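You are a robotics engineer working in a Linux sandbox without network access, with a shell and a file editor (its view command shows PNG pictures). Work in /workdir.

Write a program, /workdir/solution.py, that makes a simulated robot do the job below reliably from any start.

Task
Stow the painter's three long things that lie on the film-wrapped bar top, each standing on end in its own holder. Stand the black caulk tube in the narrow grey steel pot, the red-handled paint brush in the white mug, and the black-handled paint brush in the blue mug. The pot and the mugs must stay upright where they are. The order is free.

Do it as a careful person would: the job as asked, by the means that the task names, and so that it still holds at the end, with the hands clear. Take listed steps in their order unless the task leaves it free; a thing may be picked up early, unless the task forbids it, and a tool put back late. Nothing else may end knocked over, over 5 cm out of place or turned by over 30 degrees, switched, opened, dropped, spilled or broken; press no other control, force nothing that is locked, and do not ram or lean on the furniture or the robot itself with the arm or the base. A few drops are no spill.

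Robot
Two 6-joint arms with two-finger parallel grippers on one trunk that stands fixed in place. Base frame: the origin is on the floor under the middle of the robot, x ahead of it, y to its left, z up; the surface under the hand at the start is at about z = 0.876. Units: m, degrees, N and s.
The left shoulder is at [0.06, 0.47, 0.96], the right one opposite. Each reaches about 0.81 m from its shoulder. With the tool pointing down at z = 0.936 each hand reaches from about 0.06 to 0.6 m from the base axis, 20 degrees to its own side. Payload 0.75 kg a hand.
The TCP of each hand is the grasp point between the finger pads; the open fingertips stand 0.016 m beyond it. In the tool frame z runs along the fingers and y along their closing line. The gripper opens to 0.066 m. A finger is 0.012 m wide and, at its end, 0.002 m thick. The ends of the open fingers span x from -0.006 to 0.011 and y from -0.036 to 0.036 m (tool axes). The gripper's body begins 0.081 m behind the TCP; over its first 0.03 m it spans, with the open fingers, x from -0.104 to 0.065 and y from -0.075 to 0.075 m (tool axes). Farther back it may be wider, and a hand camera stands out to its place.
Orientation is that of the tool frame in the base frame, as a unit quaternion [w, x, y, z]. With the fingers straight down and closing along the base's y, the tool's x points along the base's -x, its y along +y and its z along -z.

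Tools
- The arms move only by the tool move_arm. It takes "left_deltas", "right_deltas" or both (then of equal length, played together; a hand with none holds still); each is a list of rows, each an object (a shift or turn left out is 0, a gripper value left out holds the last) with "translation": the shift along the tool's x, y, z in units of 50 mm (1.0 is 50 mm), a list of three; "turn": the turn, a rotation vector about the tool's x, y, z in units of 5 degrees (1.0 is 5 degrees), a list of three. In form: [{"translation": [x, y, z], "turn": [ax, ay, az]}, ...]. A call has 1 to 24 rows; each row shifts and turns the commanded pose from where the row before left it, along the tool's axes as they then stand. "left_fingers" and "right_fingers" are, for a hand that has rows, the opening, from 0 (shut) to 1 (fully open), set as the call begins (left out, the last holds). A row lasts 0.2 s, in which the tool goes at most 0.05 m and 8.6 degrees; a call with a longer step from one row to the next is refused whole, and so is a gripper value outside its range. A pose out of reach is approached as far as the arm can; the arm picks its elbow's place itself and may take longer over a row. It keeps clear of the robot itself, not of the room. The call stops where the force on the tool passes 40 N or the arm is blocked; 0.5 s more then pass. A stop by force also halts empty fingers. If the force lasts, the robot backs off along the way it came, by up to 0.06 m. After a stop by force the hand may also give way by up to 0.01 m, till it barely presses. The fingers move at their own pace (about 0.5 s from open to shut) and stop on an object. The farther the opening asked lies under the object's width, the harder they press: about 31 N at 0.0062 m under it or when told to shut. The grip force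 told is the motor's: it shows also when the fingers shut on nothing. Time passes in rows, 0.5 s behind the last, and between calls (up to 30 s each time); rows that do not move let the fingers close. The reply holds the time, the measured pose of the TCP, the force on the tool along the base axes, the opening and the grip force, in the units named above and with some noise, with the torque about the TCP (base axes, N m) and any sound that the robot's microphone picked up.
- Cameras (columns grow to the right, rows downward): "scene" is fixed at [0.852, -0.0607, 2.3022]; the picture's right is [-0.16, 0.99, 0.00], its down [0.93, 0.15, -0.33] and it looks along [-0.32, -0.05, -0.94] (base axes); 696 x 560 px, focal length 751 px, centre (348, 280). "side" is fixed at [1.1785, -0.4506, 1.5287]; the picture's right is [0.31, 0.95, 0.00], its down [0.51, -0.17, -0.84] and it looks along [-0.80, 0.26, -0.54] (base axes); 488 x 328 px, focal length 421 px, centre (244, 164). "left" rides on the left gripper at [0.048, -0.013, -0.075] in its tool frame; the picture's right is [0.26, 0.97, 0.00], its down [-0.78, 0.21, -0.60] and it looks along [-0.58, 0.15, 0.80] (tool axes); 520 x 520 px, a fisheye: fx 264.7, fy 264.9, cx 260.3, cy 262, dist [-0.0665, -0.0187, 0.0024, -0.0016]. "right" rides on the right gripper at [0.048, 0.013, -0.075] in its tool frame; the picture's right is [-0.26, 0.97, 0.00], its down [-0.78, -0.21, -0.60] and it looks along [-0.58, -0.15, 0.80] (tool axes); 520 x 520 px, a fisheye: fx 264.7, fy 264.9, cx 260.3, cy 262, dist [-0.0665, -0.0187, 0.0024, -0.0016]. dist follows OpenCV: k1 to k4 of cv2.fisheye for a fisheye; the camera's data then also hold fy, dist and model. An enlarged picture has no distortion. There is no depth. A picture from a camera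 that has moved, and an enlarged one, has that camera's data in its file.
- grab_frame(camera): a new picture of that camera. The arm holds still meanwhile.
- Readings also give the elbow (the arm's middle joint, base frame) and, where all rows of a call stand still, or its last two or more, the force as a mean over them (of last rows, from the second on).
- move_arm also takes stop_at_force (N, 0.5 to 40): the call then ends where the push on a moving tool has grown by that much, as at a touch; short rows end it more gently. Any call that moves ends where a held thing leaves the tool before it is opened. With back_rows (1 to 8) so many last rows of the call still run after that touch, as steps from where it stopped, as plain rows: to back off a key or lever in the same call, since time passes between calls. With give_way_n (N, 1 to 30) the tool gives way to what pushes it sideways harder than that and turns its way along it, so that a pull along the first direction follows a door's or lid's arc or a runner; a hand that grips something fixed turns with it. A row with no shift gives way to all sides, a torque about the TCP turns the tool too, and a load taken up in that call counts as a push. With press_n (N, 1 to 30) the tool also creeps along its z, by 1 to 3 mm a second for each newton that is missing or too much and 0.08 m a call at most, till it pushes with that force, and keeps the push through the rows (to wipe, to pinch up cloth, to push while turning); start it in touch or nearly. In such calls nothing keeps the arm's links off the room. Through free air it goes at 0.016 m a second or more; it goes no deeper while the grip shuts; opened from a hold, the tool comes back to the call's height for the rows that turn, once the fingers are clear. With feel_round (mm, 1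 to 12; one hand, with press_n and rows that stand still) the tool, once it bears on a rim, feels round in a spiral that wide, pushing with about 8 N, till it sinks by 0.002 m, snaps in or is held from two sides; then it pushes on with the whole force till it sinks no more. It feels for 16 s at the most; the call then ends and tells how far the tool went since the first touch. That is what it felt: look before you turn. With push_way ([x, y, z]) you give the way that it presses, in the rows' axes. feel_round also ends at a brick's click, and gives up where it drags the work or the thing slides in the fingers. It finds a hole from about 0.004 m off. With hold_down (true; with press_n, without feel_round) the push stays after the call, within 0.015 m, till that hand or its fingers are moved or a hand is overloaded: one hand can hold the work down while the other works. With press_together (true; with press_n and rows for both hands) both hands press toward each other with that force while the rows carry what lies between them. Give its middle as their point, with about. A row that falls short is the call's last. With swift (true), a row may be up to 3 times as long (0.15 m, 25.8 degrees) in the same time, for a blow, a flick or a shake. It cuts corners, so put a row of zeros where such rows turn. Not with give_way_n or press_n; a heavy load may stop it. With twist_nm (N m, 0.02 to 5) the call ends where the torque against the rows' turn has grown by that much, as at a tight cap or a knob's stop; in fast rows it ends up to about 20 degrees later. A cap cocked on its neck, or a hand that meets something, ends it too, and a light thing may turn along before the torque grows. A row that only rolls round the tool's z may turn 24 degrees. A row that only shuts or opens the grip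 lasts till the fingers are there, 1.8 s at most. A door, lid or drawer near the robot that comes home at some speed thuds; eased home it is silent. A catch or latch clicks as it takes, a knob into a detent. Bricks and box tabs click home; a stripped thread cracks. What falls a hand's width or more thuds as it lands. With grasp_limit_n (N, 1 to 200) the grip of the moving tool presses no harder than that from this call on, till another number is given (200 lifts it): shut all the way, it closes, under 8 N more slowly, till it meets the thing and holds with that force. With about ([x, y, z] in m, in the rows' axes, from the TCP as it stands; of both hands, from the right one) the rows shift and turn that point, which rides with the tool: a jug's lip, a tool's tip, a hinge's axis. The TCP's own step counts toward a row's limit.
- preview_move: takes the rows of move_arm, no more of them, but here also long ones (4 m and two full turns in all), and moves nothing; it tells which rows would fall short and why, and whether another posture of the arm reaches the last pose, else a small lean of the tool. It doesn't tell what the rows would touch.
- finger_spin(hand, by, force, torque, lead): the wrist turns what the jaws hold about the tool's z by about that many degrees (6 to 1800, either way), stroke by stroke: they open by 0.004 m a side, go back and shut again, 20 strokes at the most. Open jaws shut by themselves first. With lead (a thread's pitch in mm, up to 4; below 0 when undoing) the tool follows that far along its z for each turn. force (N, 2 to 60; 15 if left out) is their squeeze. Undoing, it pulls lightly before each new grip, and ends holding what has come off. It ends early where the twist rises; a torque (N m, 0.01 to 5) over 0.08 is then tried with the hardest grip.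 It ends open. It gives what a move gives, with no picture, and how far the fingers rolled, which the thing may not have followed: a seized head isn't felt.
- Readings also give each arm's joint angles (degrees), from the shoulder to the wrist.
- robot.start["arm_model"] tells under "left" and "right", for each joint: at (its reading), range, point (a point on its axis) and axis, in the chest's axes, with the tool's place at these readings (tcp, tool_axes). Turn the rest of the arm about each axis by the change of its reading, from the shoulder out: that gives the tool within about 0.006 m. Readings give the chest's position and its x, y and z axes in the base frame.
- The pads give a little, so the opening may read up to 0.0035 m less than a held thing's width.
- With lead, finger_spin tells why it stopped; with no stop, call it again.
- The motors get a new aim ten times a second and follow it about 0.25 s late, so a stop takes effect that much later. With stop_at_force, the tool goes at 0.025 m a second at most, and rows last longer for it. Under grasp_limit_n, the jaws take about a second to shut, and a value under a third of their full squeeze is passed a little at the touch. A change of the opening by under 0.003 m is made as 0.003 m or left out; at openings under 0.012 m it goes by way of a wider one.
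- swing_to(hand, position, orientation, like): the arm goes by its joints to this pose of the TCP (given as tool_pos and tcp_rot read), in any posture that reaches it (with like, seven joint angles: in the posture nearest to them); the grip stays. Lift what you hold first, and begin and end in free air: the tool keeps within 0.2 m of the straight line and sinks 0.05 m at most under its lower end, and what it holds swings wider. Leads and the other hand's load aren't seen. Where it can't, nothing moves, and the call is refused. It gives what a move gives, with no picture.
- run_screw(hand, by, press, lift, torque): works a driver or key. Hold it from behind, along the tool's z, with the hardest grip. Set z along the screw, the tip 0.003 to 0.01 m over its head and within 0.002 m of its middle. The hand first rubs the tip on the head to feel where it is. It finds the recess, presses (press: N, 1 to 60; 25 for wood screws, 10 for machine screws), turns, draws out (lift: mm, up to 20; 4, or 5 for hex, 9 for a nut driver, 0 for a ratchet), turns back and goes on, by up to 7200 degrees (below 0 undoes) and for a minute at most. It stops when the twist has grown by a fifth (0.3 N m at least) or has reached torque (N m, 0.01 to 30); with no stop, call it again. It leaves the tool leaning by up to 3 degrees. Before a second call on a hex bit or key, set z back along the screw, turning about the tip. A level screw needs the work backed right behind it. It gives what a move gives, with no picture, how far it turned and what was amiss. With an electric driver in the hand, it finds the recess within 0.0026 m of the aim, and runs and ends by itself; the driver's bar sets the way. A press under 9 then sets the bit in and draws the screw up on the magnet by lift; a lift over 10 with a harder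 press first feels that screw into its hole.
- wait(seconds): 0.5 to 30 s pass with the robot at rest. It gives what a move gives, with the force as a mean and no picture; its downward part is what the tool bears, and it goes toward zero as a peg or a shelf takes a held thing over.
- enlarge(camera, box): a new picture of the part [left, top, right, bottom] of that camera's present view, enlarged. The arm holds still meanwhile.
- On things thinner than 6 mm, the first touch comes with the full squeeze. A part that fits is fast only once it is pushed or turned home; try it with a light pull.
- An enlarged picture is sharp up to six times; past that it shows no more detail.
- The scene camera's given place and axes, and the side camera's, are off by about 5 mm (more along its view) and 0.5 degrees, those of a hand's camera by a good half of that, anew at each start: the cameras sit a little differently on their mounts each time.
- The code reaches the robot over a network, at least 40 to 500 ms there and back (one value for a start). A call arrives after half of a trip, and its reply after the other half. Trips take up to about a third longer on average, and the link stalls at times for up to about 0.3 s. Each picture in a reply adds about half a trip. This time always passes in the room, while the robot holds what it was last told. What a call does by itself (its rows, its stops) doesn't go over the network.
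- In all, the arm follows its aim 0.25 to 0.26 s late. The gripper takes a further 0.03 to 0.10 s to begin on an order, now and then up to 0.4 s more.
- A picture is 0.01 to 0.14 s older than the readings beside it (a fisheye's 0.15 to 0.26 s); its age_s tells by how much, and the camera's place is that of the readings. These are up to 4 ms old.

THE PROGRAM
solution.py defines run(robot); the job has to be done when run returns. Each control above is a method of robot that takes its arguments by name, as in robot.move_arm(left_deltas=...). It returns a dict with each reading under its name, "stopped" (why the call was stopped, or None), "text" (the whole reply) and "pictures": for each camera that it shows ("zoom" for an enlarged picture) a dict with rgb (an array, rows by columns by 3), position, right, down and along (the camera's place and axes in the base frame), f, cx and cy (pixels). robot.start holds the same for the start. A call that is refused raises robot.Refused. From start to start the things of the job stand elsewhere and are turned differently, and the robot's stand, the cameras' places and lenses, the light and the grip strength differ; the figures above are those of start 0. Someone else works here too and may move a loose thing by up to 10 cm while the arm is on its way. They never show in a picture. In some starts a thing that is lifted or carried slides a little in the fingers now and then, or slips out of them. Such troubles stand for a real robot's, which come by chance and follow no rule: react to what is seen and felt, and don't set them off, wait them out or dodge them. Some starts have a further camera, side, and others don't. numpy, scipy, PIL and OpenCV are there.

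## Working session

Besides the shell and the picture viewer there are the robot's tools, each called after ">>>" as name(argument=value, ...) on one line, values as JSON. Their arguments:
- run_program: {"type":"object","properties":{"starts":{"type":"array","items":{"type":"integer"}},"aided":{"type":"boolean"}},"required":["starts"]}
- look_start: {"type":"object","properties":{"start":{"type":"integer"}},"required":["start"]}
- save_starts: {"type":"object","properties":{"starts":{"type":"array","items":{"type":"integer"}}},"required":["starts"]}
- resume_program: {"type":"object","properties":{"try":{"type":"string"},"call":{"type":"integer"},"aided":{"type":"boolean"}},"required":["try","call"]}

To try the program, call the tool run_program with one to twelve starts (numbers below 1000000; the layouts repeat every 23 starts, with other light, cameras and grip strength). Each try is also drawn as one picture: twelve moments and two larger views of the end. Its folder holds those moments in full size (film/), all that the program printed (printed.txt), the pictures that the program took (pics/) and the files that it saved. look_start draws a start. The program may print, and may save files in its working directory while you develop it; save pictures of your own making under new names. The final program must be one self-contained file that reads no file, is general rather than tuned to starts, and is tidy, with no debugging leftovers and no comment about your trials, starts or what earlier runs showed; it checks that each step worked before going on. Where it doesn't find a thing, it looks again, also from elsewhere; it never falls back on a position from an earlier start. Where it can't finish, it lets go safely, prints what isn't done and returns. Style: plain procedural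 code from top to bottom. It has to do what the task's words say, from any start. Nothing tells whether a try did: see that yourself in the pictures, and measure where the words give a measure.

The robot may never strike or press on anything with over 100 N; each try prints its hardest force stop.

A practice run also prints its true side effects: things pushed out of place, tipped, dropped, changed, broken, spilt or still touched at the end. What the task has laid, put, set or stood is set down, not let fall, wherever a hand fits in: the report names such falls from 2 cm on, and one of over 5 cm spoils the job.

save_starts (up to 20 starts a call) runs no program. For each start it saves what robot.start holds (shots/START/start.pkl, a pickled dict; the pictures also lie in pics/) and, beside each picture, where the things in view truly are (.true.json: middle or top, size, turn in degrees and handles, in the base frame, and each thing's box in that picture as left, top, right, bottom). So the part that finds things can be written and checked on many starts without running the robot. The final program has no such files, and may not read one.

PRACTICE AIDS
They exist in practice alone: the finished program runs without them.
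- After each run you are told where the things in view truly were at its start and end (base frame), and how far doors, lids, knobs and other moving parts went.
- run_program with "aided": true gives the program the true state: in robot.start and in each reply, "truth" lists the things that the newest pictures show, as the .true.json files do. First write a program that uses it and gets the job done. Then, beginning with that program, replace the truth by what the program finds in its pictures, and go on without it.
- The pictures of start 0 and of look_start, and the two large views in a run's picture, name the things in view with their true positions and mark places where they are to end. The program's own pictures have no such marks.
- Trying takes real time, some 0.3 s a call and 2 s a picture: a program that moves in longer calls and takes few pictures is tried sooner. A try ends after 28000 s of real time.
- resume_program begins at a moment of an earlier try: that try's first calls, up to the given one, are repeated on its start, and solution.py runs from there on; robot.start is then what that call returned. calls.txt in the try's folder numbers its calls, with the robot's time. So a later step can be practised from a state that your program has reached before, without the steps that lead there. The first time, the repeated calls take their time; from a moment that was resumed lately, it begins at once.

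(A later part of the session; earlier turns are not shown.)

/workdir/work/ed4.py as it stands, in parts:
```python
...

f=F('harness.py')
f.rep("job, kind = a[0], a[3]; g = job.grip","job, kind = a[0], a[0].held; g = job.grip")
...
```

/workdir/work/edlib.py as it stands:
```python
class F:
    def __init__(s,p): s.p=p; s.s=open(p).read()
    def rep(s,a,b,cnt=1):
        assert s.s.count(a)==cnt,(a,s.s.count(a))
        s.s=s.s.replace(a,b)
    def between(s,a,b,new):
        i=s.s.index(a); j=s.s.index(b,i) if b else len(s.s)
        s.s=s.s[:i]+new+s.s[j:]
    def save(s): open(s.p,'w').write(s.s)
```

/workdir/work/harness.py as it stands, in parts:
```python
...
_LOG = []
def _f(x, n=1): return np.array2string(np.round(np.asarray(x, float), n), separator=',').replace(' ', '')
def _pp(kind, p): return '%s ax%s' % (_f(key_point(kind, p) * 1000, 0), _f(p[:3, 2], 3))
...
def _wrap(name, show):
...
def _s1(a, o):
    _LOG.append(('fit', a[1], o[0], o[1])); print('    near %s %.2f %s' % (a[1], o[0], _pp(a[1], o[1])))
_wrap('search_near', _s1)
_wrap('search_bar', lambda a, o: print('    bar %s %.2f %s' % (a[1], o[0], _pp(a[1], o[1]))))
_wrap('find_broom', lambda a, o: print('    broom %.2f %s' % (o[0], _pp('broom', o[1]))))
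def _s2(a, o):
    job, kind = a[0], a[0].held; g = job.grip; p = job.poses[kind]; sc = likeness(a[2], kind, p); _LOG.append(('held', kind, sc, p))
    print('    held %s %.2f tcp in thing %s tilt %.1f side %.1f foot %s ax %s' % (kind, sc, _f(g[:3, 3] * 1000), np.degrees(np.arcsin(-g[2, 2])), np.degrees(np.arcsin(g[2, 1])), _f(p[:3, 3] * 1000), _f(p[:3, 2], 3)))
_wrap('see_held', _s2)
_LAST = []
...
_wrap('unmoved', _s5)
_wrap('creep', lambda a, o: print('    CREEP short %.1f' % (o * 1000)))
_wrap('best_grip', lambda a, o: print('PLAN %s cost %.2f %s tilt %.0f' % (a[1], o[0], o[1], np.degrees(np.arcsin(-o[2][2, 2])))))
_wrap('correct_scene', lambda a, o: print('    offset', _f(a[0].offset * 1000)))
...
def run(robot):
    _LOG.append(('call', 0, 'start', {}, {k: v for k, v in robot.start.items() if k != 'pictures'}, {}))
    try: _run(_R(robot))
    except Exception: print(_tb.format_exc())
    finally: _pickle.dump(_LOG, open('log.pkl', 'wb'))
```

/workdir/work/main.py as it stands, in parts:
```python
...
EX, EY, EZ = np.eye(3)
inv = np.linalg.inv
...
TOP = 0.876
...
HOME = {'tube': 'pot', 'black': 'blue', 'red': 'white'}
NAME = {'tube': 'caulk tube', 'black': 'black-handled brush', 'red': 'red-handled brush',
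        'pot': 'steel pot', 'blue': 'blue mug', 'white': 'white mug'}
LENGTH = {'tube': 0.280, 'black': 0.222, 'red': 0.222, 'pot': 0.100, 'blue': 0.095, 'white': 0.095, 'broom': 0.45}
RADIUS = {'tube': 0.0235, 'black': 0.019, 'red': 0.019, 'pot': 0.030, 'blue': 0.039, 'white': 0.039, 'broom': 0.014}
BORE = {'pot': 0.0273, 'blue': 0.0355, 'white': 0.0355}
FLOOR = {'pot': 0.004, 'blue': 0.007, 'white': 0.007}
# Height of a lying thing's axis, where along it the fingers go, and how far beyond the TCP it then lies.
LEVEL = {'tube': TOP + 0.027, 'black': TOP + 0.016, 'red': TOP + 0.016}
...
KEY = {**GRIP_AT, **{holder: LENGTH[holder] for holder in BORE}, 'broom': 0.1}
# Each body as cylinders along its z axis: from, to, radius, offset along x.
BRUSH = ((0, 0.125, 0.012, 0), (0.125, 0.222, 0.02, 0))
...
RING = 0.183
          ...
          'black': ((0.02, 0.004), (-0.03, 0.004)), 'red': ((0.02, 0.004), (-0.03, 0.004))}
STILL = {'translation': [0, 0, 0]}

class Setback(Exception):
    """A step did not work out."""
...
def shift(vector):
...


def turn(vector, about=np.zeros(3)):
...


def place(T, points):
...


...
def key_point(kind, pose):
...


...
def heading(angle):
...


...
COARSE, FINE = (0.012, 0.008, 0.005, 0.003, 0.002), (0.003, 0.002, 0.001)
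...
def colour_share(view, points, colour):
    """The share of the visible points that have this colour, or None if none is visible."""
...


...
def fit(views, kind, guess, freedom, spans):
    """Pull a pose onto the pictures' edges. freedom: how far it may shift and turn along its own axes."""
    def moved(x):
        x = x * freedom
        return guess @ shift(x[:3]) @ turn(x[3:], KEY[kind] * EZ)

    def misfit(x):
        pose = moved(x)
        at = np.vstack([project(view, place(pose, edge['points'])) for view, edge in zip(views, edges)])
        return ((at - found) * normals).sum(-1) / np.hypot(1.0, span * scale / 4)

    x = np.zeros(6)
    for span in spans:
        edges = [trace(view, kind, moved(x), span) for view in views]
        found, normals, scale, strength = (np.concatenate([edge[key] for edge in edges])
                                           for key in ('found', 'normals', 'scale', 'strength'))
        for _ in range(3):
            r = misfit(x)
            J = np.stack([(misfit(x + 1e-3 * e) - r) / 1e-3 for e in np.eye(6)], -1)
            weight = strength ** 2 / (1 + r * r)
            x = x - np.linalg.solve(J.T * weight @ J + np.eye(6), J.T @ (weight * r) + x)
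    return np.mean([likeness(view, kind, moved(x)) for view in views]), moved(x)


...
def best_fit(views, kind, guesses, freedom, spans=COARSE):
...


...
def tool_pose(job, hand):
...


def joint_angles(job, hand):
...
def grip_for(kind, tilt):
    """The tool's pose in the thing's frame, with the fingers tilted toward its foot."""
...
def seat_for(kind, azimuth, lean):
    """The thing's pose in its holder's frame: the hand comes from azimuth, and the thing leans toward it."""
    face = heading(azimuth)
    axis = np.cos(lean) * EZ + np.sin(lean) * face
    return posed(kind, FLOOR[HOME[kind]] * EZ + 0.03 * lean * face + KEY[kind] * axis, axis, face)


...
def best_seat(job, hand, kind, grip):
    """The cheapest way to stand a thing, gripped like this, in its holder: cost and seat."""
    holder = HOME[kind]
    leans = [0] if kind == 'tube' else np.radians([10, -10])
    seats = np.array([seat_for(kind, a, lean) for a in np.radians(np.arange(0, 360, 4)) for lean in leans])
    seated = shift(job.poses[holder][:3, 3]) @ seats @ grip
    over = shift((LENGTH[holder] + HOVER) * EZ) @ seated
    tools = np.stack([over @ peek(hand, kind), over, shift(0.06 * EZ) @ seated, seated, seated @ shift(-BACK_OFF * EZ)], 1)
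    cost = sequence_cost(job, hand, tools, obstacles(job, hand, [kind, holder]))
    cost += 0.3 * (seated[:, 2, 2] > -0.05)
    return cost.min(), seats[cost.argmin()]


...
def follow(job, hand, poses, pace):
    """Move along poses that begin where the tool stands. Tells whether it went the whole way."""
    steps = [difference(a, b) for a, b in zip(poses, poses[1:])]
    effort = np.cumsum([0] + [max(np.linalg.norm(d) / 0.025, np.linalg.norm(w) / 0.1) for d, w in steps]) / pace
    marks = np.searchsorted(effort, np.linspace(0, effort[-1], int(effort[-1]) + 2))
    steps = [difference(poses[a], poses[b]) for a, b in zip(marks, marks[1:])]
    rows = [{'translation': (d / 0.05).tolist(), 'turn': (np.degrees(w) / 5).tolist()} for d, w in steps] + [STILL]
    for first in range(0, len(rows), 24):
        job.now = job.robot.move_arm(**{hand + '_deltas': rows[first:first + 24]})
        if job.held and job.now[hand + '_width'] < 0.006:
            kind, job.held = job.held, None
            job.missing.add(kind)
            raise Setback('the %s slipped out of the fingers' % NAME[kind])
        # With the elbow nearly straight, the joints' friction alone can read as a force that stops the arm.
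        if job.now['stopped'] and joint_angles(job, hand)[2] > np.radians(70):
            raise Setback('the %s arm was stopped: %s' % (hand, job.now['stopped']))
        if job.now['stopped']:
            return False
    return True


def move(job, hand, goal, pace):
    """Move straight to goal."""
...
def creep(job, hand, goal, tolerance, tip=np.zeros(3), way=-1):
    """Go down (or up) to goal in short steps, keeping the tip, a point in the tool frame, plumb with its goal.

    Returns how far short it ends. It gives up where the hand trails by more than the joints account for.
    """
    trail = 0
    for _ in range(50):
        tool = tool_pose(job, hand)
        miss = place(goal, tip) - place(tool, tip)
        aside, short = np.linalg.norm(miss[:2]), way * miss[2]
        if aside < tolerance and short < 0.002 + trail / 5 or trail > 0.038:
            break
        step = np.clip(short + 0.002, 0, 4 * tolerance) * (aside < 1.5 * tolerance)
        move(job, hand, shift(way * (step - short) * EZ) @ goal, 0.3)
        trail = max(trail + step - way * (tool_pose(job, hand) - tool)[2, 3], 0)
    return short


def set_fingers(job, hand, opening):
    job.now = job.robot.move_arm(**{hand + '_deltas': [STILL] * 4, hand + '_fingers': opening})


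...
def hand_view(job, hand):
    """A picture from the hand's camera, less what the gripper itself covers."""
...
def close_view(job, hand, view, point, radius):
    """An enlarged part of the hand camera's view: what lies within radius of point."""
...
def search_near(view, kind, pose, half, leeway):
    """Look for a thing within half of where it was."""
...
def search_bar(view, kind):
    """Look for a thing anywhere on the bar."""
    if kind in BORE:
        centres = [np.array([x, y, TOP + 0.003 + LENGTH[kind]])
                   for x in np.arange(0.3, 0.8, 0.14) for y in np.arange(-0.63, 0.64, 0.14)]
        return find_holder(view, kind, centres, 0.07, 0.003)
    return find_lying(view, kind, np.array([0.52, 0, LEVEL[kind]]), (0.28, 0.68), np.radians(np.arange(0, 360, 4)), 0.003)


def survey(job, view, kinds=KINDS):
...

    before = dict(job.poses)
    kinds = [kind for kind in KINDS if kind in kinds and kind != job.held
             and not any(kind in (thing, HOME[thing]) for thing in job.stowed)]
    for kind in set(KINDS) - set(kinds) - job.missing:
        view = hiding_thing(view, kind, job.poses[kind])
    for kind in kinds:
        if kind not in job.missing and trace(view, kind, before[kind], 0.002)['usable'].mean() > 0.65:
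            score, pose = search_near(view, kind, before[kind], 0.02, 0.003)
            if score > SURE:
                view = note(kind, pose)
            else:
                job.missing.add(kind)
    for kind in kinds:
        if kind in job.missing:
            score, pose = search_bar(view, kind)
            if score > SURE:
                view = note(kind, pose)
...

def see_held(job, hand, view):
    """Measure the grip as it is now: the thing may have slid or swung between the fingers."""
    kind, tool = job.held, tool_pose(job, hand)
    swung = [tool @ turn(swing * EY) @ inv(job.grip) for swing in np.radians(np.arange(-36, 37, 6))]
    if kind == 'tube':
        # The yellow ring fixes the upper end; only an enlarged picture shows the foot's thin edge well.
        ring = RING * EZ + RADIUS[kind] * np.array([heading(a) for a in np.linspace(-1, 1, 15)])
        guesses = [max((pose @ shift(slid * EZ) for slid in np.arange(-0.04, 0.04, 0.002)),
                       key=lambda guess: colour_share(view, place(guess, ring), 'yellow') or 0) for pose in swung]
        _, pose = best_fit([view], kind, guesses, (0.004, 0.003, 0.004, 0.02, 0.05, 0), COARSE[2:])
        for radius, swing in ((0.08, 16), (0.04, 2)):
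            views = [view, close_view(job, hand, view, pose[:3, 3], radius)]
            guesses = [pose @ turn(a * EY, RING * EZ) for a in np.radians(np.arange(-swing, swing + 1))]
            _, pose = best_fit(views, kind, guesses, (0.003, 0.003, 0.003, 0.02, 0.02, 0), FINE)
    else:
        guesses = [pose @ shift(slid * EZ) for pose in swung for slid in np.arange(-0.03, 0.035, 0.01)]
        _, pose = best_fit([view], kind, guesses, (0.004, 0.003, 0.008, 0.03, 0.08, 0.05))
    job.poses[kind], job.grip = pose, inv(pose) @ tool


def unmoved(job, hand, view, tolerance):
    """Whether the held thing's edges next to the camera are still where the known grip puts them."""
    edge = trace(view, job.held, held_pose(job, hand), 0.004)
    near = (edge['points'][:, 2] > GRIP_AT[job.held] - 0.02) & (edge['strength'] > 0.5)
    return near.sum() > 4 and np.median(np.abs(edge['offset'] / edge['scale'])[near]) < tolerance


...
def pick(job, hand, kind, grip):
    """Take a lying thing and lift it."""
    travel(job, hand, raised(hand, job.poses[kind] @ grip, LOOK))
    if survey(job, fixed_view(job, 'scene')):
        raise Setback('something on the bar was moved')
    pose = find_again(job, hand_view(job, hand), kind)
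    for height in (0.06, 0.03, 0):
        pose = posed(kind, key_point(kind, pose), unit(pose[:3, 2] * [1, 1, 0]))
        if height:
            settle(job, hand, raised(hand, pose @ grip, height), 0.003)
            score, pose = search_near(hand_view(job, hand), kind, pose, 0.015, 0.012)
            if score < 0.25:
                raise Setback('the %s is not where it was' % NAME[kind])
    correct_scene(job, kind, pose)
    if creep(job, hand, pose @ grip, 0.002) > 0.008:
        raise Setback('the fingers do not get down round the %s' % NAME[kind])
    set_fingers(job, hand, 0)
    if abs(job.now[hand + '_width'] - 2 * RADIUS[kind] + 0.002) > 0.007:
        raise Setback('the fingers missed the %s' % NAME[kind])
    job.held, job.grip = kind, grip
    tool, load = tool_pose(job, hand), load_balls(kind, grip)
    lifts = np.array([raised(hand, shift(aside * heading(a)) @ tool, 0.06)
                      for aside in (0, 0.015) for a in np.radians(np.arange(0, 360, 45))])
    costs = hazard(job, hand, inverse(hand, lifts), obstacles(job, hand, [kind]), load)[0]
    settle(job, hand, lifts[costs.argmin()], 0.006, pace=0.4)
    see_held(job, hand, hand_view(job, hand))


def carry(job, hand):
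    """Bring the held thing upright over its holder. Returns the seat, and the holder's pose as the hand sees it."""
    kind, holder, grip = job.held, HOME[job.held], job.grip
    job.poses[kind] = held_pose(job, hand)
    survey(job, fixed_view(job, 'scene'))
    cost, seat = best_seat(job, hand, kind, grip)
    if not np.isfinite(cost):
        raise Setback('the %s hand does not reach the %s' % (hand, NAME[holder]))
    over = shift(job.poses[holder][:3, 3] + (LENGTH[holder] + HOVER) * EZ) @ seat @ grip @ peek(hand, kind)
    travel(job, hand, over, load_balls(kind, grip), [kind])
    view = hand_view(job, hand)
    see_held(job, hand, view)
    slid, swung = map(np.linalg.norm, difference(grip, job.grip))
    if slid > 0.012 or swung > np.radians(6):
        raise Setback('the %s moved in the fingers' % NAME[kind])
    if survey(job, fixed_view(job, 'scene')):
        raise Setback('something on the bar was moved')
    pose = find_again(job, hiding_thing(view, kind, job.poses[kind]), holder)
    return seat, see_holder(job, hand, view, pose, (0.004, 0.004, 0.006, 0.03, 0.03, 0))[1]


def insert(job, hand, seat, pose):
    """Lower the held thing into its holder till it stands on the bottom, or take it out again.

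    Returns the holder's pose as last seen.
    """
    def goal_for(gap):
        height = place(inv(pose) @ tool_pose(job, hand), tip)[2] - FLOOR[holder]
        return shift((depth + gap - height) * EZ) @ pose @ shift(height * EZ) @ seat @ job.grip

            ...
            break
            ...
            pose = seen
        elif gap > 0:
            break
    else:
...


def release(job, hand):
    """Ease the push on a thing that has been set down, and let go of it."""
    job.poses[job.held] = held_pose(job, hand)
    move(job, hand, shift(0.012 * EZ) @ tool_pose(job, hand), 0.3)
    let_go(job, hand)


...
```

```bash
cd /workdir/work; cp main.py main_v2.py; cat > ed1.py <<'E'
from edlib import F
f=F('main.py')
f.between("# Height of a lying thing's axis","# Each body as cylinders",'''# Where along a thing the fingers go (the tube's point of balance, a brush's ferrule), and how far beyond
# the TCP its axis then lies.
GRIP_AT = {'tube': 0.118, 'black': 0.149, 'red': 0.149}
GRIP_DEPTH = {'tube': -0.002, 'black': 0.009, 'red': 0.009}
# The point on its axis by which a thing is placed (grip point, rim, or lower end of the broom's grip),
# and that point's height on the crumpled film.
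KEY = {**GRIP_AT, **{holder: LENGTH[holder] for holder in BORE}, 'broom': 0.1}
LEVEL = {'tube': TOP + 0.027, 'black': TOP + 0.016, 'red': TOP + 0.016,
         **{holder: TOP + 0.003 + LENGTH[holder] for holder in BORE}}
''')
f.rep("STILL = {","# The upward force that is more than the joints' friction accounts for.\nTOUCH = 12\nSTILL = {")
f.rep('''        # With the elbow nearly straight, the joints' friction alone can read as a force that stops the arm.
        if job.now['stopped'] and joint_angles(job, hand)[2] > np.radians(70):
            raise Setback('the %s arm was stopped: %s' % (hand, job.now['stopped']))
''','')
f.rep("        if job.held and job.now[hand + '_width'] < 0.006:","        if job.held and (job.now[hand + '_width'] < 0.006 or 'left the tool' in (job.now['stopped'] or '')):")
f.between("    Returns how far short it ends. It gives up","def set_fingers",'''    Returns how far short it ends. It stops at a touch from below, and where the hand does not follow at all.
    """
    trail, touch = 0, False
    for _ in range(50):
        tool = tool_pose(job, hand)
        miss = place(goal, tip) - place(tool, tip)
        aside, short = np.linalg.norm(miss[:2]), way * miss[2]
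        if aside < tolerance and short < 0.002 + min(trail, 0.03) / 5 or touch or trail > 0.06:
            break
        step = np.clip(short + 0.002, 0, 4 * tolerance) * (aside < 1.5 * tolerance)
        move(job, hand, shift(way * (step - short) * EZ) @ goal, 0.25)
        gone = way * (tool_pose(job, hand) - tool)[2, 3]
        trail = max(trail + step - gone, 0)
        touch = way < 0 and job.now[hand + '_force'][2] > TOUCH and gone < 0.002 + step / 2
    return short


def ease(job, hand):
    """Raise the aim till the hand no longer presses down."""
    for _ in range(6):
        force = job.now[hand + '_force'][2]
        if force < 3:
            break
        move(job, hand, shift(max(force / 2500, 0.003) * EZ) @ tool_pose(job, hand), 0.25)


''')
f.rep('''    job.now = job.robot.move_arm(**{hand + '_deltas': [STILL] * 4, hand + '_fingers': opening})
''','''    for _ in range(3):
        job.now = job.robot.move_arm(**{hand + '_deltas': [STILL] * 4, hand + '_fingers': opening})
        if not job.now['stopped']:
            break
''')
f.rep('''        centres = [np.array([x, y, TOP + 0.003 + LENGTH[kind]])
                   for x in np.arange(0.3, 0.8, 0.14) for y in np.arange(-0.63, 0.64, 0.14)]''','''        centres = [np.array([x, y, LEVEL[kind]]) for x in np.arange(0.3, 0.8, 0.14) for y in np.arange(-0.63, 0.64, 0.14)]''')
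f.rep('''            score, pose = search_near(view, kind, before[kind], 0.02, 0.003)
''','''            level = shift((LEVEL[kind] - key_point(kind, before[kind])[2]) * EZ)
            score, pose = search_near(view, kind, level @ before[kind], 0.02, 0.003)
''')
f.between("def see_held(","def unmoved(",'''def see_held(job, hand, view):
    """Measure the grip as it is now: the thing may have slid or swung in the fingers. Tells whether it was seen."""
    kind, tool = job.held, tool_pose(job, hand)
    swung = [tool @ inv(grip_for(kind, tilt)) for tilt in np.radians(np.arange(-25, 36, 5))]
    if kind == 'tube':
        # The yellow ring fixes the upper end; only an enlarged picture shows the foot's thin edge well.
        ring = RING * EZ + RADIUS[kind] * np.array([heading(a) for a in np.linspace(-1, 1, 15)])
        guesses = [max((pose @ shift(slid * EZ) for slid in np.arange(-0.06, 0.03, 0.002)),
                       key=lambda guess: colour_share(view, place(guess, ring), 'yellow') or 0) for pose in swung]
        _, pose = best_fit([view], kind, guesses, (0.004, 0.003, 0.004, 0.02, 0.05, 0), COARSE[2:])
        for radius, swing in ((0.08, 16), (0.04, 2)):
            views = [view, close_view(job, hand, view, pose[:3, 3], radius)]
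            guesses = [pose @ turn(a * EY, RING * EZ) for a in np.radians(np.arange(-swing, swing + 1))]
            score, pose = best_fit(views, kind, guesses, (0.003, 0.003, 0.003, 0.02, 0.02, 0), FINE)
        score *= colour_share(view, place(pose, ring), 'yellow') or 0
    else:
        guesses = [pose @ shift(slid * EZ) for pose in swung for slid in np.arange(-0.03, 0.035, 0.01)]
        score, pose = best_fit([view], kind, guesses, (0.004, 0.003, 0.008, 0.03, 0.08, 0.05))
    if score > 0.2:
        job.poses[kind], job.grip = pose, inv(pose) @ tool
    return score > 0.2


''')
f.rep('''            score, pose = search_near(hand_view(job, hand), kind, pose, 0.015, 0.012)
            if score < 0.25:
                raise Setback('the %s is not where it was' % NAME[kind])
''','''            score, seen = search_near(hand_view(job, hand), kind, pose, 0.015, 0.012)
            if score < 0.27 or np.linalg.norm(key_point(kind, seen) - key_point(kind, pose)) > 0.014:
                raise Setback('the %s is not where it was' % NAME[kind])
            pose = seen
''')
f.rep('''    if creep(job, hand, pose @ grip, 0.002) > 0.008:
        raise Setback('the fingers do not get down round the %s' % NAME[kind])
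    set_fingers(job, hand, 0)
''','''    if creep(job, hand, pose @ grip, 0.002) > 0.012:
        raise Setback('the fingers do not get down round the %s' % NAME[kind])
    ease(job, hand)
    set_fingers(job, hand, 0)
''')
f.rep('''    view = hand_view(job, hand)
    see_held(job, hand, view)
    slid,''','''    view = hand_view(job, hand)
    if not see_held(job, hand, view):
        raise Setback('the %s is not seen where the fingers should hold it' % NAME[kind])
    slid,''')
f.rep('''        elif gap > 0:
            break''','''        elif gap > 0 or score < 0.2 and gap > -0.04:
            break''')
f.rep('''    move(job, hand, shift(0.012 * EZ) @ tool_pose(job, hand), 0.3)
    let_go''','''    ease(job, hand)
    let_go''')
f.rep('''    """The thing's pose in its holder's frame: the hand comes from azimuth, and the thing leans toward it."""''','''    """The thing's pose in its holder's frame: the hand comes from azimuth, and the thing leans toward it.

    A leaning thing stands off the middle, so that it has only a little way to tip till it rests on the rim.
    """''')
f.rep("FLOOR[HOME[kind]] * EZ + 0.03 * lean * face","FLOOR[HOME[kind]] * EZ + 0.012 * np.sign(lean) * face")
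f.rep("np.radians([10, -10])","np.radians([6.5, -6.5])")
f.save()
h=F('harness.py')
h.rep("_wrap('search_near', _s1)","_wrap('search_near', _s1)\n_QUIET = [0]")
h.rep("    _LOG.append(('fit', a[1], o[0], o[1])); print('    near","    _LOG.append(('fit', a[1], o[0], o[1]))\n    if 'dist' in a[0] or o[0] < 0.6 or np.linalg.norm((o[1] - a[2])[:2, 3]) > 0.006: print('    near")
h.rep("_wrap('best_grip', lambda a, o: print(","_wrap('best_grip', lambda a, o: a[0].held or print(")
h.rep("    print('    held %s %.2f tcp in thing %s tilt %.1f side %.1f foot %s ax %s' % (kind, sc,","    print('    held %s %s %.2f/%.2f tcp in thing %s tilt %.1f side %.1f foot %s ax %s' % (kind, o, sc, _LAST[-1][0],")
h.rep("_wrap('creep', lambda a, o: print('    CREEP short %.1f' % (o * 1000)))","_wrap('creep', lambda a, o: print('    CREEP short %.1f Fz %.0f' % (o * 1000, a[0].now[a[1] + '_force'][2])))")
h.rep("def _f(x, n=1): return np.array2string(np.round(np.asarray(x, float), n), separator=',')","def _f(x, n=1): return np.array2string(np.round(np.asarray(x, float), n), separator=',', suppress_small=True)")
h.rep("    finally: _pickle","""    finally:
        for e in _LOG[::-1]:
            if e[0] == 'call' and e[4].get('truth'):
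                for t in e[4]['truth']:
                    if 'tilt' in t: print('END', t['name'], t['centre'], 'tilt', t['tilt'], t['foot_top_z'])
                break
        _pickle""")
h.save()
E
python3 ed1.py; cat t9.py; OMP_NUM_THREADS=1 python3 t9.py 2>&1 | tail -40
```

```text
from common import load, truth
from main import *
from t7 import truepose
import sys,time
def fake(hand,q,now):
    T,_=forward(hand,q); x,y,z,w=Rotation.from_matrix(T[:3,:3]).as_quat()
    now[hand+'_tcp_rot']=[w,x,y,z]; now[hand+'_tool_pos']=T[:3,3]; now[hand+'_joint angles']=np.insert(np.degrees(q),2,0)
def parkpose(hand):
    s=SIDE[hand]; return frame(spin(EZ,s*np.radians(60))@np.diag([-1.,1,-1]),[0.14,-0.2*s,1.1])
def world(i):
    th=truth(i)
    for j in (i+23,i-23):
        if 0<=j<40: th={**truth(j),**th}
    P={k:truepose(th,k) for k in th}
    o=np.array(th['tube']['centre'])-[0.49,-0.241,0]; o[2]=0
    a=np.array([0.574,0.25,1.057])+o; ax=unit(np.array([1.21,0.115,0.31])-[0.574,0.25,1.057])
    P['broom']=posed('broom',a+KEY['broom']*ax,ax)
    if 'white' not in P: P['white']=shift(o+[0.49,0.307,TOP])
    return P,o
if __name__=='__main__':
  for i in range(int(sys.argv[1]),int(sys.argv[2])):
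    P,o=world(i); job=SimpleNamespace(now={},poses=P)
    for h in SIDE: fake(h,inverse(h,parkpose(h)),job.now)
    wall=[(np.array([x,-0.53,0.8])+o,np.array([x,-0.53,2])+o,0.03) for x in (0.6,0.64,0.68)]
    for k in HOME:
        if HOME[k] not in P: print(i,k,'no holder'); continue
        t=time.time()
        c,h,g=best_grip(job,k,P[k])
        if not np.isfinite(c): print(i,k,'INFEASIBLE'); continue
        c2,seat=best_seat(job,h,k,g)
        tilt=np.degrees(np.arcsin(-g[2,2])); az=np.degrees(np.arctan2(seat[1,0],seat[0,0])); lean=np.degrees(np.arcsin(-seat[2,0]))
        s=f'{i:2d} {k:5s} {h:5s} c {c:4.1f} (seat {c2:.1f}) tilt {tilt:3.0f} az {az:4.0f} lean {lean:3.0f}'
        try:
            r1=route(job,h,raised(h,P[k]@g,LOOK)); 
            fake(h,inverse(h,raised(h,P[k]@g,0.04)),job.now)
            seated=P[HOME[k]]@seat@g; hov=shift((LENGTH[HOME[k]]+HOVER)*EZ)@seated
            load_=load_balls(k,g)
            r2=route(job,h,hov,load_,[k]); q=inverse(h,r2)
            _,gap,room=hazard(job,h,q,obstacles(job,h,[k]),load_)
            B=np.vstack([HAND,load_])
            wg=min(clearance(carried(r2,B),B[:,3],wall).min(),clearance(carried(seated,HAND),HAND[:,3],wall),clearance(carried(r1,HAND),HAND[:,3],wall).min())
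            s+=f' | gap {gap[0]*1000:.0f} {gap[40:-40].min()*1000:.0f} {gap[-1]*1000:.0f} wall {wg*1000:.0f} room {np.degrees(room.min()):.0f} x {r2[:,0,3].min():.2f} z {r2[:,2,3].max():.2f} q {np.degrees(q[0]).round().astype(int)} {np.degrees(q[-1]).round().astype(int)}'
            P[k]=P[HOME[k]]@seat
            fake(h,inverse(h,seated@shift(-BACK_OFF*EZ)),job.now)
            r3=route(job,h,parkpose(h))
        except Setback as e: s+=' !! '+str(e)
        fake(h,inverse(h,parkpose(h)),job.now)
        print(s,round(time.time()-t,1),flush=True)
Traceback (most recent call last):
  File "/workdir/work/t9.py", line 21, in <module>
    for i in range(int(sys.argv[1]),int(sys.argv[2])):
                       ~~~~~~~~^^^
IndexError: list index out of range
```

```bash
cd /workdir/work; python3 - <<'E'
from edlib import F
f=F('main.py')
f.rep("        if job.held and (job.now[hand + '_width'] < 0.006 or 'left the tool' in (job.now['stopped'] or '')):","        if job.held and job.now[hand + '_width'] < 0.006:")
f.save()
E
sed -i 's/job=SimpleNamespace(now={},poses=P)/job=SimpleNamespace(now={},poses=P,held=None)/' t9.py
(OMP_NUM_THREADS=1 python3 t9.py 0 12 > p0.txt 2>&1 &  OMP_NUM_THREADS=1 python3 t9.py 12 23 > p1.txt 2>&1; wait); cat p0.txt p1.txt | cut -c1-170; cat main.py harness.py > ../solution.py
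```

```text
 0 tube  right c  0.2 (seat 0.1) tilt  15 az  108 lean  -0 | gap 40 34 32 wall 54 room 42 x 0.49 z 1.14 q [ 12  19  89  19  69 -84] [ 14   9  92 -76  83 -80] 2.5
 0 black right c  0.9 (seat 0.2) tilt  15 az -112 lean   6 | gap 6 28 41 wall 310 room 30 x 0.37 z 1.19 q [ 57  37  59 -13  77  59] [ 25  29  58  75  44 103] 2.5
 0 red   left  c  0.3 (seat 0.1) tilt  15 az -148 lean  -6 | gap 39 39 41 wall 604 room 36 x 0.39 z 1.17 q [ 55  33  65 -13  74  58] [ 54  -8 102 -69  85 -87] 2.5
 1 tube  right c  0.4 (seat 0.3) tilt  15 az  124 lean  -0 | gap 40 27 32 wall 63 room 35 x 0.49 z 1.14 q [ 24  25  80  18  69 -72] [ 26  34  54 -75  83 -94] 2.3
 1 black left  c  0.7 (seat 0.2) tilt  15 az  176 lean   6 | gap 6 26 41 wall 429 room 35 x 0.39 z 1.18 q [ 54  29  72 -13  71  58] [  52   29   58  -77   49 -101] 2.4
 1 red   left  c  0.2 (seat 0.1) tilt  15 az -152 lean   6 | gap 39 39 41 wall 603 room 46 x 0.40 z 1.17 q [ 48  17  91 -12  62  53] [ 51   0 102 -84  77 -79] 2.4
 2 tube  right c  0.6 (seat 0.5) tilt  15 az  132 lean  -0 | gap 40 27 32 wall 70 room 30 x 0.49 z 1.14 q [ 24  25  80  18  69 -72] [ 25  37  48 -73  75 -99] 2.4
 2 black left  c  0.7 (seat 0.2) tilt  15 az  176 lean   6 | gap 6 26 41 wall 429 room 35 x 0.39 z 1.18 q [ 54  29  72 -13  71  58] [  52   29   58  -77   49 -101] 2.4
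 2 red   left  c  0.2 (seat 0.1) tilt  15 az -152 lean   6 | gap 39 39 41 wall 603 room 46 x 0.40 z 1.17 q [ 48  17  91 -12  62  53] [ 51   0 102 -84  77 -79] 2.1
 3 tube  right c  0.3 (seat 0.1) tilt  15 az  120 lean  -0 | gap 38 30 32 wall 84 room 39 x 0.48 z 1.14 q [ 24  25  80  18  69 -72] [ 30   4  99 -75  86 -78] 2.0
 3 black left  c  0.7 (seat 0.2) tilt  15 az  176 lean   6 | gap 6 26 41 wall 429 room 35 x 0.39 z 1.18 q [ 54  29  72 -13  71  58] [  52   29   58  -77   49 -101] 2.0
 3 red   left  c  0.2 (seat 0.1) tilt  15 az -152 lean   6 | gap 39 39 41 wall 603 room 46 x 0.40 z 1.17 q [ 48  17  91 -12  62  53] [ 51   0 102 -84  77 -79] 1.9
 4 tube  right c  1.0 (seat 0.4) tilt  15 az  132 lean  -0 | gap 7 28 32 wall 143 room 29 x 0.47 z 1.14 q [ 34  35  63  16  73 -59] [ 47  34  53 -75  95 -92] 1.9
 4 black left  c  0.6 (seat 0.1) tilt  15 az -172 lean   6 | gap 6 28 41 wall 424 room 42 x 0.39 z 1.18 q [ 46  14  95 -12  61  51] [ 48  20  72 -82  56 -92] 1.9
 4 red   left  c  0.2 (seat 0.1) tilt  15 az -140 lean   6 | gap 39 31 41 wall 604 room 40 x 0.40 z 1.17 q [ 37   5 108 -11  56  43] [ 40  -5 107 -84  79 -78] 1.9
 5 tube  right c  0.5 (seat 0.1) tilt  15 az  120 lean  -0 | gap 7 24 32 wall 149 room 40 x 0.47 z 1.14 q [ 12  19  89  19  69 -84] [ 27  16  82 -75  85 -83] 1.9
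 5 black right c  0.9 (seat 0.2) tilt  15 az -172 lean   6 | gap 6 33 41 wall 471 room 32 x 0.39 z 1.18 q [ 57  37  59 -13  77  59] [  52   30   57  -75   46 -103] 2.0
 5 red   left  c  0.3 (seat 0.1) tilt  15 az -160 lean   7 | gap 39 44 41 wall 604 room 36 x 0.40 z 1.17 q [ 55  33  65 -13  74  58] [ 59   9  91 -83  78 -82] 2.0
 6 tube  right c  1.1 (seat 0.8) tilt  15 az  140 lean  -0 | gap 40 27 32 wall 76 room 28 x 0.49 z 1.14 q [ 34  35  63  16  73 -59] [  36   38   46  -73   78 -100] 1.9
 6 black left  c  0.6 (seat 0.1) tilt  15 az -172 lean   6 | gap 6 28 41 wall 424 room 42 x 0.39 z 1.18 q [ 46  14  95 -12  61  51] [ 48  20  72 -82  56 -92] 1.9
 6 red   left  c  0.2 (seat 0.1) tilt  15 az -140 lean   6 | gap 39 39 41 wall 603 room 42 x 0.40 z 1.17 q [ 37   5 108 -11  56  42] [ 41  -4 107 -84  79 -78] 1.9
 7 tube  right c  1.1 (seat 0.8) tilt  15 az  140 lean  -0 | gap 40 34 32 wall 52 room 26 x 0.49 z 1.14 q [ 34  35  63  16  73 -59] [  32   40   44  -72   75 -102] 1.9
 7 black left  c  1.4 (seat 0.2) tilt   5 az -176 lean  -6 | gap 38 40 41 wall 396 room 8 x 0.41 z 1.18 q [ 52  47  38  -3  96 145] [  41   26   61  -72   47 -105] 1.9
 7 red   left  c  1.4 (seat 0.1) tilt  15 az -140 lean   6 | gap 24 39 41 wall 475 room 8 x 0.44 z 1.17 q [ 42  44  45 -11 100 130] [ 40  -5 107 -84  79 -78] 2.1
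 8 tube  right c  0.6 (seat 0.3) tilt  15 az  128 lean  -0 | gap 40 26 32 wall 69 room 33 x 0.48 z 1.14 q [ 34  35  63  16  73 -59] [ 38  32  56 -75  91 -91] 2.4
 8 black left  c  0.6 (seat 0.1) tilt  15 az -172 lean   6 | gap 6 28 41 wall 424 room 42 x 0.39 z 1.18 q [ 46  14  95 -12  61  51] [ 48  20  72 -82  56 -92] 2.4
 8 red   left  c  0.2 (seat 0.1) tilt  15 az -140 lean   6 | gap 39 31 41 wall 604 room 40 x 0.40 z 1.17 q [ 37   5 108 -11  56  43] [ 41  -4 107 -84  79 -78] 2.4
 9 tube  right c  1.1 (seat 0.2) tilt  25 az  124 lean  -0 | gap 37 34 32 wall 69 room 18 x 0.57 z 1.14 q [ 21  51  37  26  83 -70] [ 26  29  56 -64  85 -98] 2.4
 9 black left  c  1.2 (seat 0.5) tilt  15 az  172 lean   6 | gap 37 42 41 wall 396 room 21 x 0.51 z 1.18 q [ 38  46  42  11  79 -48] [  39   36   47  -63   35 -116] 2.4
 9 red   left  c  0.2 (seat 0.1) tilt  15 az -132 lean  -7 | gap 39 34 41 wall 602 room 44 x 0.49 z 1.17 q [35 25 78 -9 65 38] [ 33   1  92 -69  80 -90] 2.5
10 tube  right c  0.9 (seat 0.6) tilt  15 az  132 lean  -0 | gap 34 27 32 wall 25 room 25 x 0.49 z 1.14 q [ 34  35  63  16  73 -59] [  31   40   43  -74   81 -100] 2.5
10 black left  c  1.4 (seat 0.2) tilt   5 az -176 lean  -6 | gap 31 48 41 wall 360 room 4 x 0.42 z 1.18 q [ 50  47  39  -2  99 152] [  41   26   61  -72   47 -105] 2.5
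10 red   left  c  0.2 (seat 0.1) tilt  15 az -140 lean   6 | gap 39 37 41 wall 596 room 39 x 0.40 z 1.17 q [ 37   5 108 -11  56  42] [ 41  -4 107 -84  79 -78] 2.3
11 tube  right c  0.7 (seat 0.2) tilt  15 az  124 lean  -0 | gap 7 27 32 wall 147 room 27 x 0.46 z 1.14 q [ 29  29  72  17  70 -65] [ 42  32  57 -75  98 -89] 2.4
11 black left  c  0.6 (seat 0.1) tilt  15 az  180 lean   6 | gap 6 27 41 wall 423 room 36 x 0.39 z 1.18 q [ 51  21  85 -13  65  55] [ 50  23  69 -80  50 -95] 2.4
11 red   left  c  0.2 (seat 0.1) tilt  15 az -144 lean   7 | gap 39 38 41 wall 603 room 44 x 0.40 z 1.17 q [ 43  11 100 -12  59  48] [ 46  -1 103 -83  81 -79] 2.4
12 tube  right c  0.6 (seat 0.1) tilt  15 az  124 lean  -0 | gap 7 26 32 wall 147 room 32 x 0.47 z 1.14 q [ 24  25  80  18  69 -72] [ 38  24  70 -75  93 -85] 2.5
12 black left  c  0.7 (seat 0.2) tilt  15 az  176 lean   6 | gap 6 26 41 wall 429 room 35 x 0.39 z 1.18 q [ 54  29  72 -13  71  58] [  52   29   58  -77   49 -101] 2.5
12 red   left  c  0.2 (seat 0.1) tilt  15 az -152 lean   6 | gap 39 39 41 wall 603 room 46 x 0.40 z 1.17 q [ 48  17  91 -12  62  53] [ 51   0 102 -84  77 -79] 2.4
13 tube  right c  0.6 (seat 0.1) tilt  15 az  124 lean  -0 | gap 7 26 32 wall 147 room 32 x 0.47 z 1.14 q [ 24  25  80  18  69 -72] [ 38  24  70 -75  93 -85] 2.4
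13 black left  c  0.7 (seat 0.2) tilt  15 az  176 lean   6 | gap 6 26 41 wall 429 room 35 x 0.39 z 1.18 q [ 54  29  72 -13  71  58] [  52   29   58  -77   49 -101] 2.4
13 red   left  c  0.2 (seat 0.1) tilt  15 az -152 lean   6 | gap 39 39 41 wall 603 room 46 x 0.40 z 1.17 q [ 48  17  91 -12  62  53] [ 51   0 102 -84  77 -79] 2.4
14 tube  right c  0.7 (seat 0.2) tilt  15 az  124 lean  -0 | gap 7 27 32 wall 147 room 27 x 0.46 z 1.14 q [ 29  29  72  17  70 -65] [ 42  32  57 -75  98 -89] 2.4
14 black left  c  0.6 (seat 0.1) tilt  15 az  180 lean   6 | gap 6 27 41 wall 423 room 36 x 0.39 z 1.18 q [ 51  21  85 -13  65  55] [ 50  23  69 -80  50 -95] 2.4
14 red   left  c  0.2 (seat 0.1) tilt  15 az -144 lean   7 | gap 39 31 41 wall 604 room 44 x 0.40 z 1.17 q [ 43  11 100 -12  59  48] [ 46  -1 103 -83  81 -79] 2.2
15 tube  right c  0.3 (seat 0.1) tilt  15 az  120 lean  -0 | gap 40 28 32 wall 17 room 43 x 0.49 z 1.14 q [ 24  25  80  18  69 -72] [ 22  26  67 -75  82 -89] 2.1
15 black left  c  0.7 (seat 0.2) tilt  15 az  176 lean   6 | gap 6 26 41 wall 429 room 35 x 0.39 z 1.18 q [ 54  29  72 -13  71  58] [  52   29   58  -77   49 -101] 2.1
15 red   left  c  0.2 (seat 0.1) tilt  15 az -148 lean   6 | gap 39 39 41 wall 604 room 43 x 0.40 z 1.17 q [ 48  17  91 -13  62  53] [ 51   3  99 -83  82 -79] 1.9
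16 tube  right c  0.5 (seat 0.2) tilt  15 az  124 lean  -0 | gap 40 26 32 wall 83 room 35 x 0.54 z 1.14 q [ 22  34  63  17  76 -72] [ 27  33  55 -75  84 -93] 1.8
16 black left  c  0.7 (seat 0.3) tilt  15 az  172 lean   6 | gap 6 30 41 wall 424 room 27 x 0.43 z 1.18 q [ 50  36  60 -12  75  52] [  47   35   48  -69   41 -110] 1.9
16 red   left  c  1.1 (seat 0.2) tilt   5 az -152 lean  -6 | gap 30 45 41 wall 646 room 7 x 0.40 z 1.17 q [ 34  16  92  -1  76 166] [ 37  10  88 -81  64 -87] 1.9
17 tube  right c  0.6 (seat 0.1) tilt  15 az  124 lean  -0 | gap 7 26 32 wall 147 room 32 x 0.47 z 1.14 q [ 24  25  80  18  69 -72] [ 38  24  70 -75  93 -85] 2.0
17 black left  c  0.7 (seat 0.2) tilt  15 az  176 lean   6 | gap 6 26 41 wall 429 room 35 x 0.39 z 1.18 q [ 54  29  72 -13  71  58] [  52   29   58  -77   49 -101] 2.0
17 red   left  c  0.2 (seat 0.1) tilt  15 az -148 lean   6 | gap 39 39 41 wall 604 room 43 x 0.40 z 1.17 q [ 48  17  91 -13  62  53] [ 51   3  99 -83  82 -79] 1.9
18 tube  right c  1.0 (seat 0.7) tilt  15 az  140 lean  -0 | gap 40 27 32 wall 64 room 29 x 0.49 z 1.14 q [ 34  35  63  16  73 -59] [ 34  37  47 -73  76 -99] 1.8
18 black left  c  0.6 (seat 0.1) tilt  15 az -172 lean   6 | gap 6 28 41 wall 424 room 42 x 0.39 z 1.18 q [ 46  14  95 -12  61  51] [ 48  20  72 -82  56 -92] 1.9
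18 red   left  c  0.2 (seat 0.1) tilt  15 az -140 lean   6 | gap 39 31 41 wall 604 room 40 x 0.40 z 1.17 q [ 37   5 108 -11  56  43] [ 40  -5 107 -84  79 -78] 1.9
19 tube  right c  0.5 (seat 0.2) tilt  15 az  124 lean  -0 | gap 26 30 32 wall 22 room 34 x 0.49 z 1.14 q [ 34  35  63  16  73 -59] [ 33  29  62 -75  89 -89] 1.9
19 black left  c  1.5 (seat 0.2) tilt   5 az -176 lean  -6 | gap 38 44 41 wall 422 room 10 x 0.46 z 1.18 q [ 44  45  42  -3  94 143] [  41   26   61  -72   47 -105] 1.9
19 red   left  c  0.9 (seat 0.2) tilt   5 az -148 lean  -6 | gap 31 38 41 wall 636 room 10 x 0.36 z 1.17 q [ 23   2 112  -2  71 163] [ 29  -6 107 -83  60 -84] 2.2
20 tube  right c  0.4 (seat 0.2) tilt  15 az  124 lean  -0 | gap 33 28 32 wall 138 room 33 x 0.48 z 1.14 q [ 24  25  80  18  69 -72] [ 36  30  60 -75  92 -89] 2.4
20 black right c  1.0 (seat 0.8) tilt  15 az -116 lean   6 | gap 39 40 41 wall 312 room 16 x 0.38 z 1.18 q [ 48  24  81   9  63 -35] [ 36  43  34  54  35 127] 2.4
20 red   left  c  0.5 (seat 0.1) tilt  15 az -148 lean   6 | gap 39 34 41 wall 469 room 33 x 0.45 z 1.17 q [ 37  36  61  13  76 -60] [ 51   3  99 -83  82 -79] 2.3
21 tube  right c  0.6 (seat 0.3) tilt  15 az  128 lean  -0 | gap 40 29 32 wall 51 room 34 x 0.49 z 1.14 q [ 34  35  63  16  73 -59] [ 36  33  56 -75  89 -92] 2.4
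21 black left  c  0.6 (seat 0.1) tilt  15 az -172 lean   6 | gap 6 28 41 wall 424 room 42 x 0.39 z 1.18 q [ 46  14  95 -12  61  51] [ 48  20  72 -82  56 -92] 2.4
21 red   left  c  0.2 (seat 0.1) tilt  15 az -140 lean   6 | gap 39 31 41 wall 604 room 40 x 0.40 z 1.17 q [ 37   5 108 -11  56  43] [ 40  -5 107 -84  79 -78] 2.5
22 tube no holder
22 black left  c  0.6 (seat 0.1) tilt  15 az -172 lean   6 | gap 6 26 41 wall 407 room 42 x 0.39 z 1.18 q [ 46  14  95 -12  61  51] [ 48  20  72 -82  56 -92] 2.4
22 red   left  c  0.2 (seat 0.1) tilt  15 az -140 lean   6 | gap 39 39 41 wall 603 room 42 x 0.40 z 1.17 q [ 37   5 108 -11  56  42] [ 41  -4 107 -84  79 -78] 2.3
```

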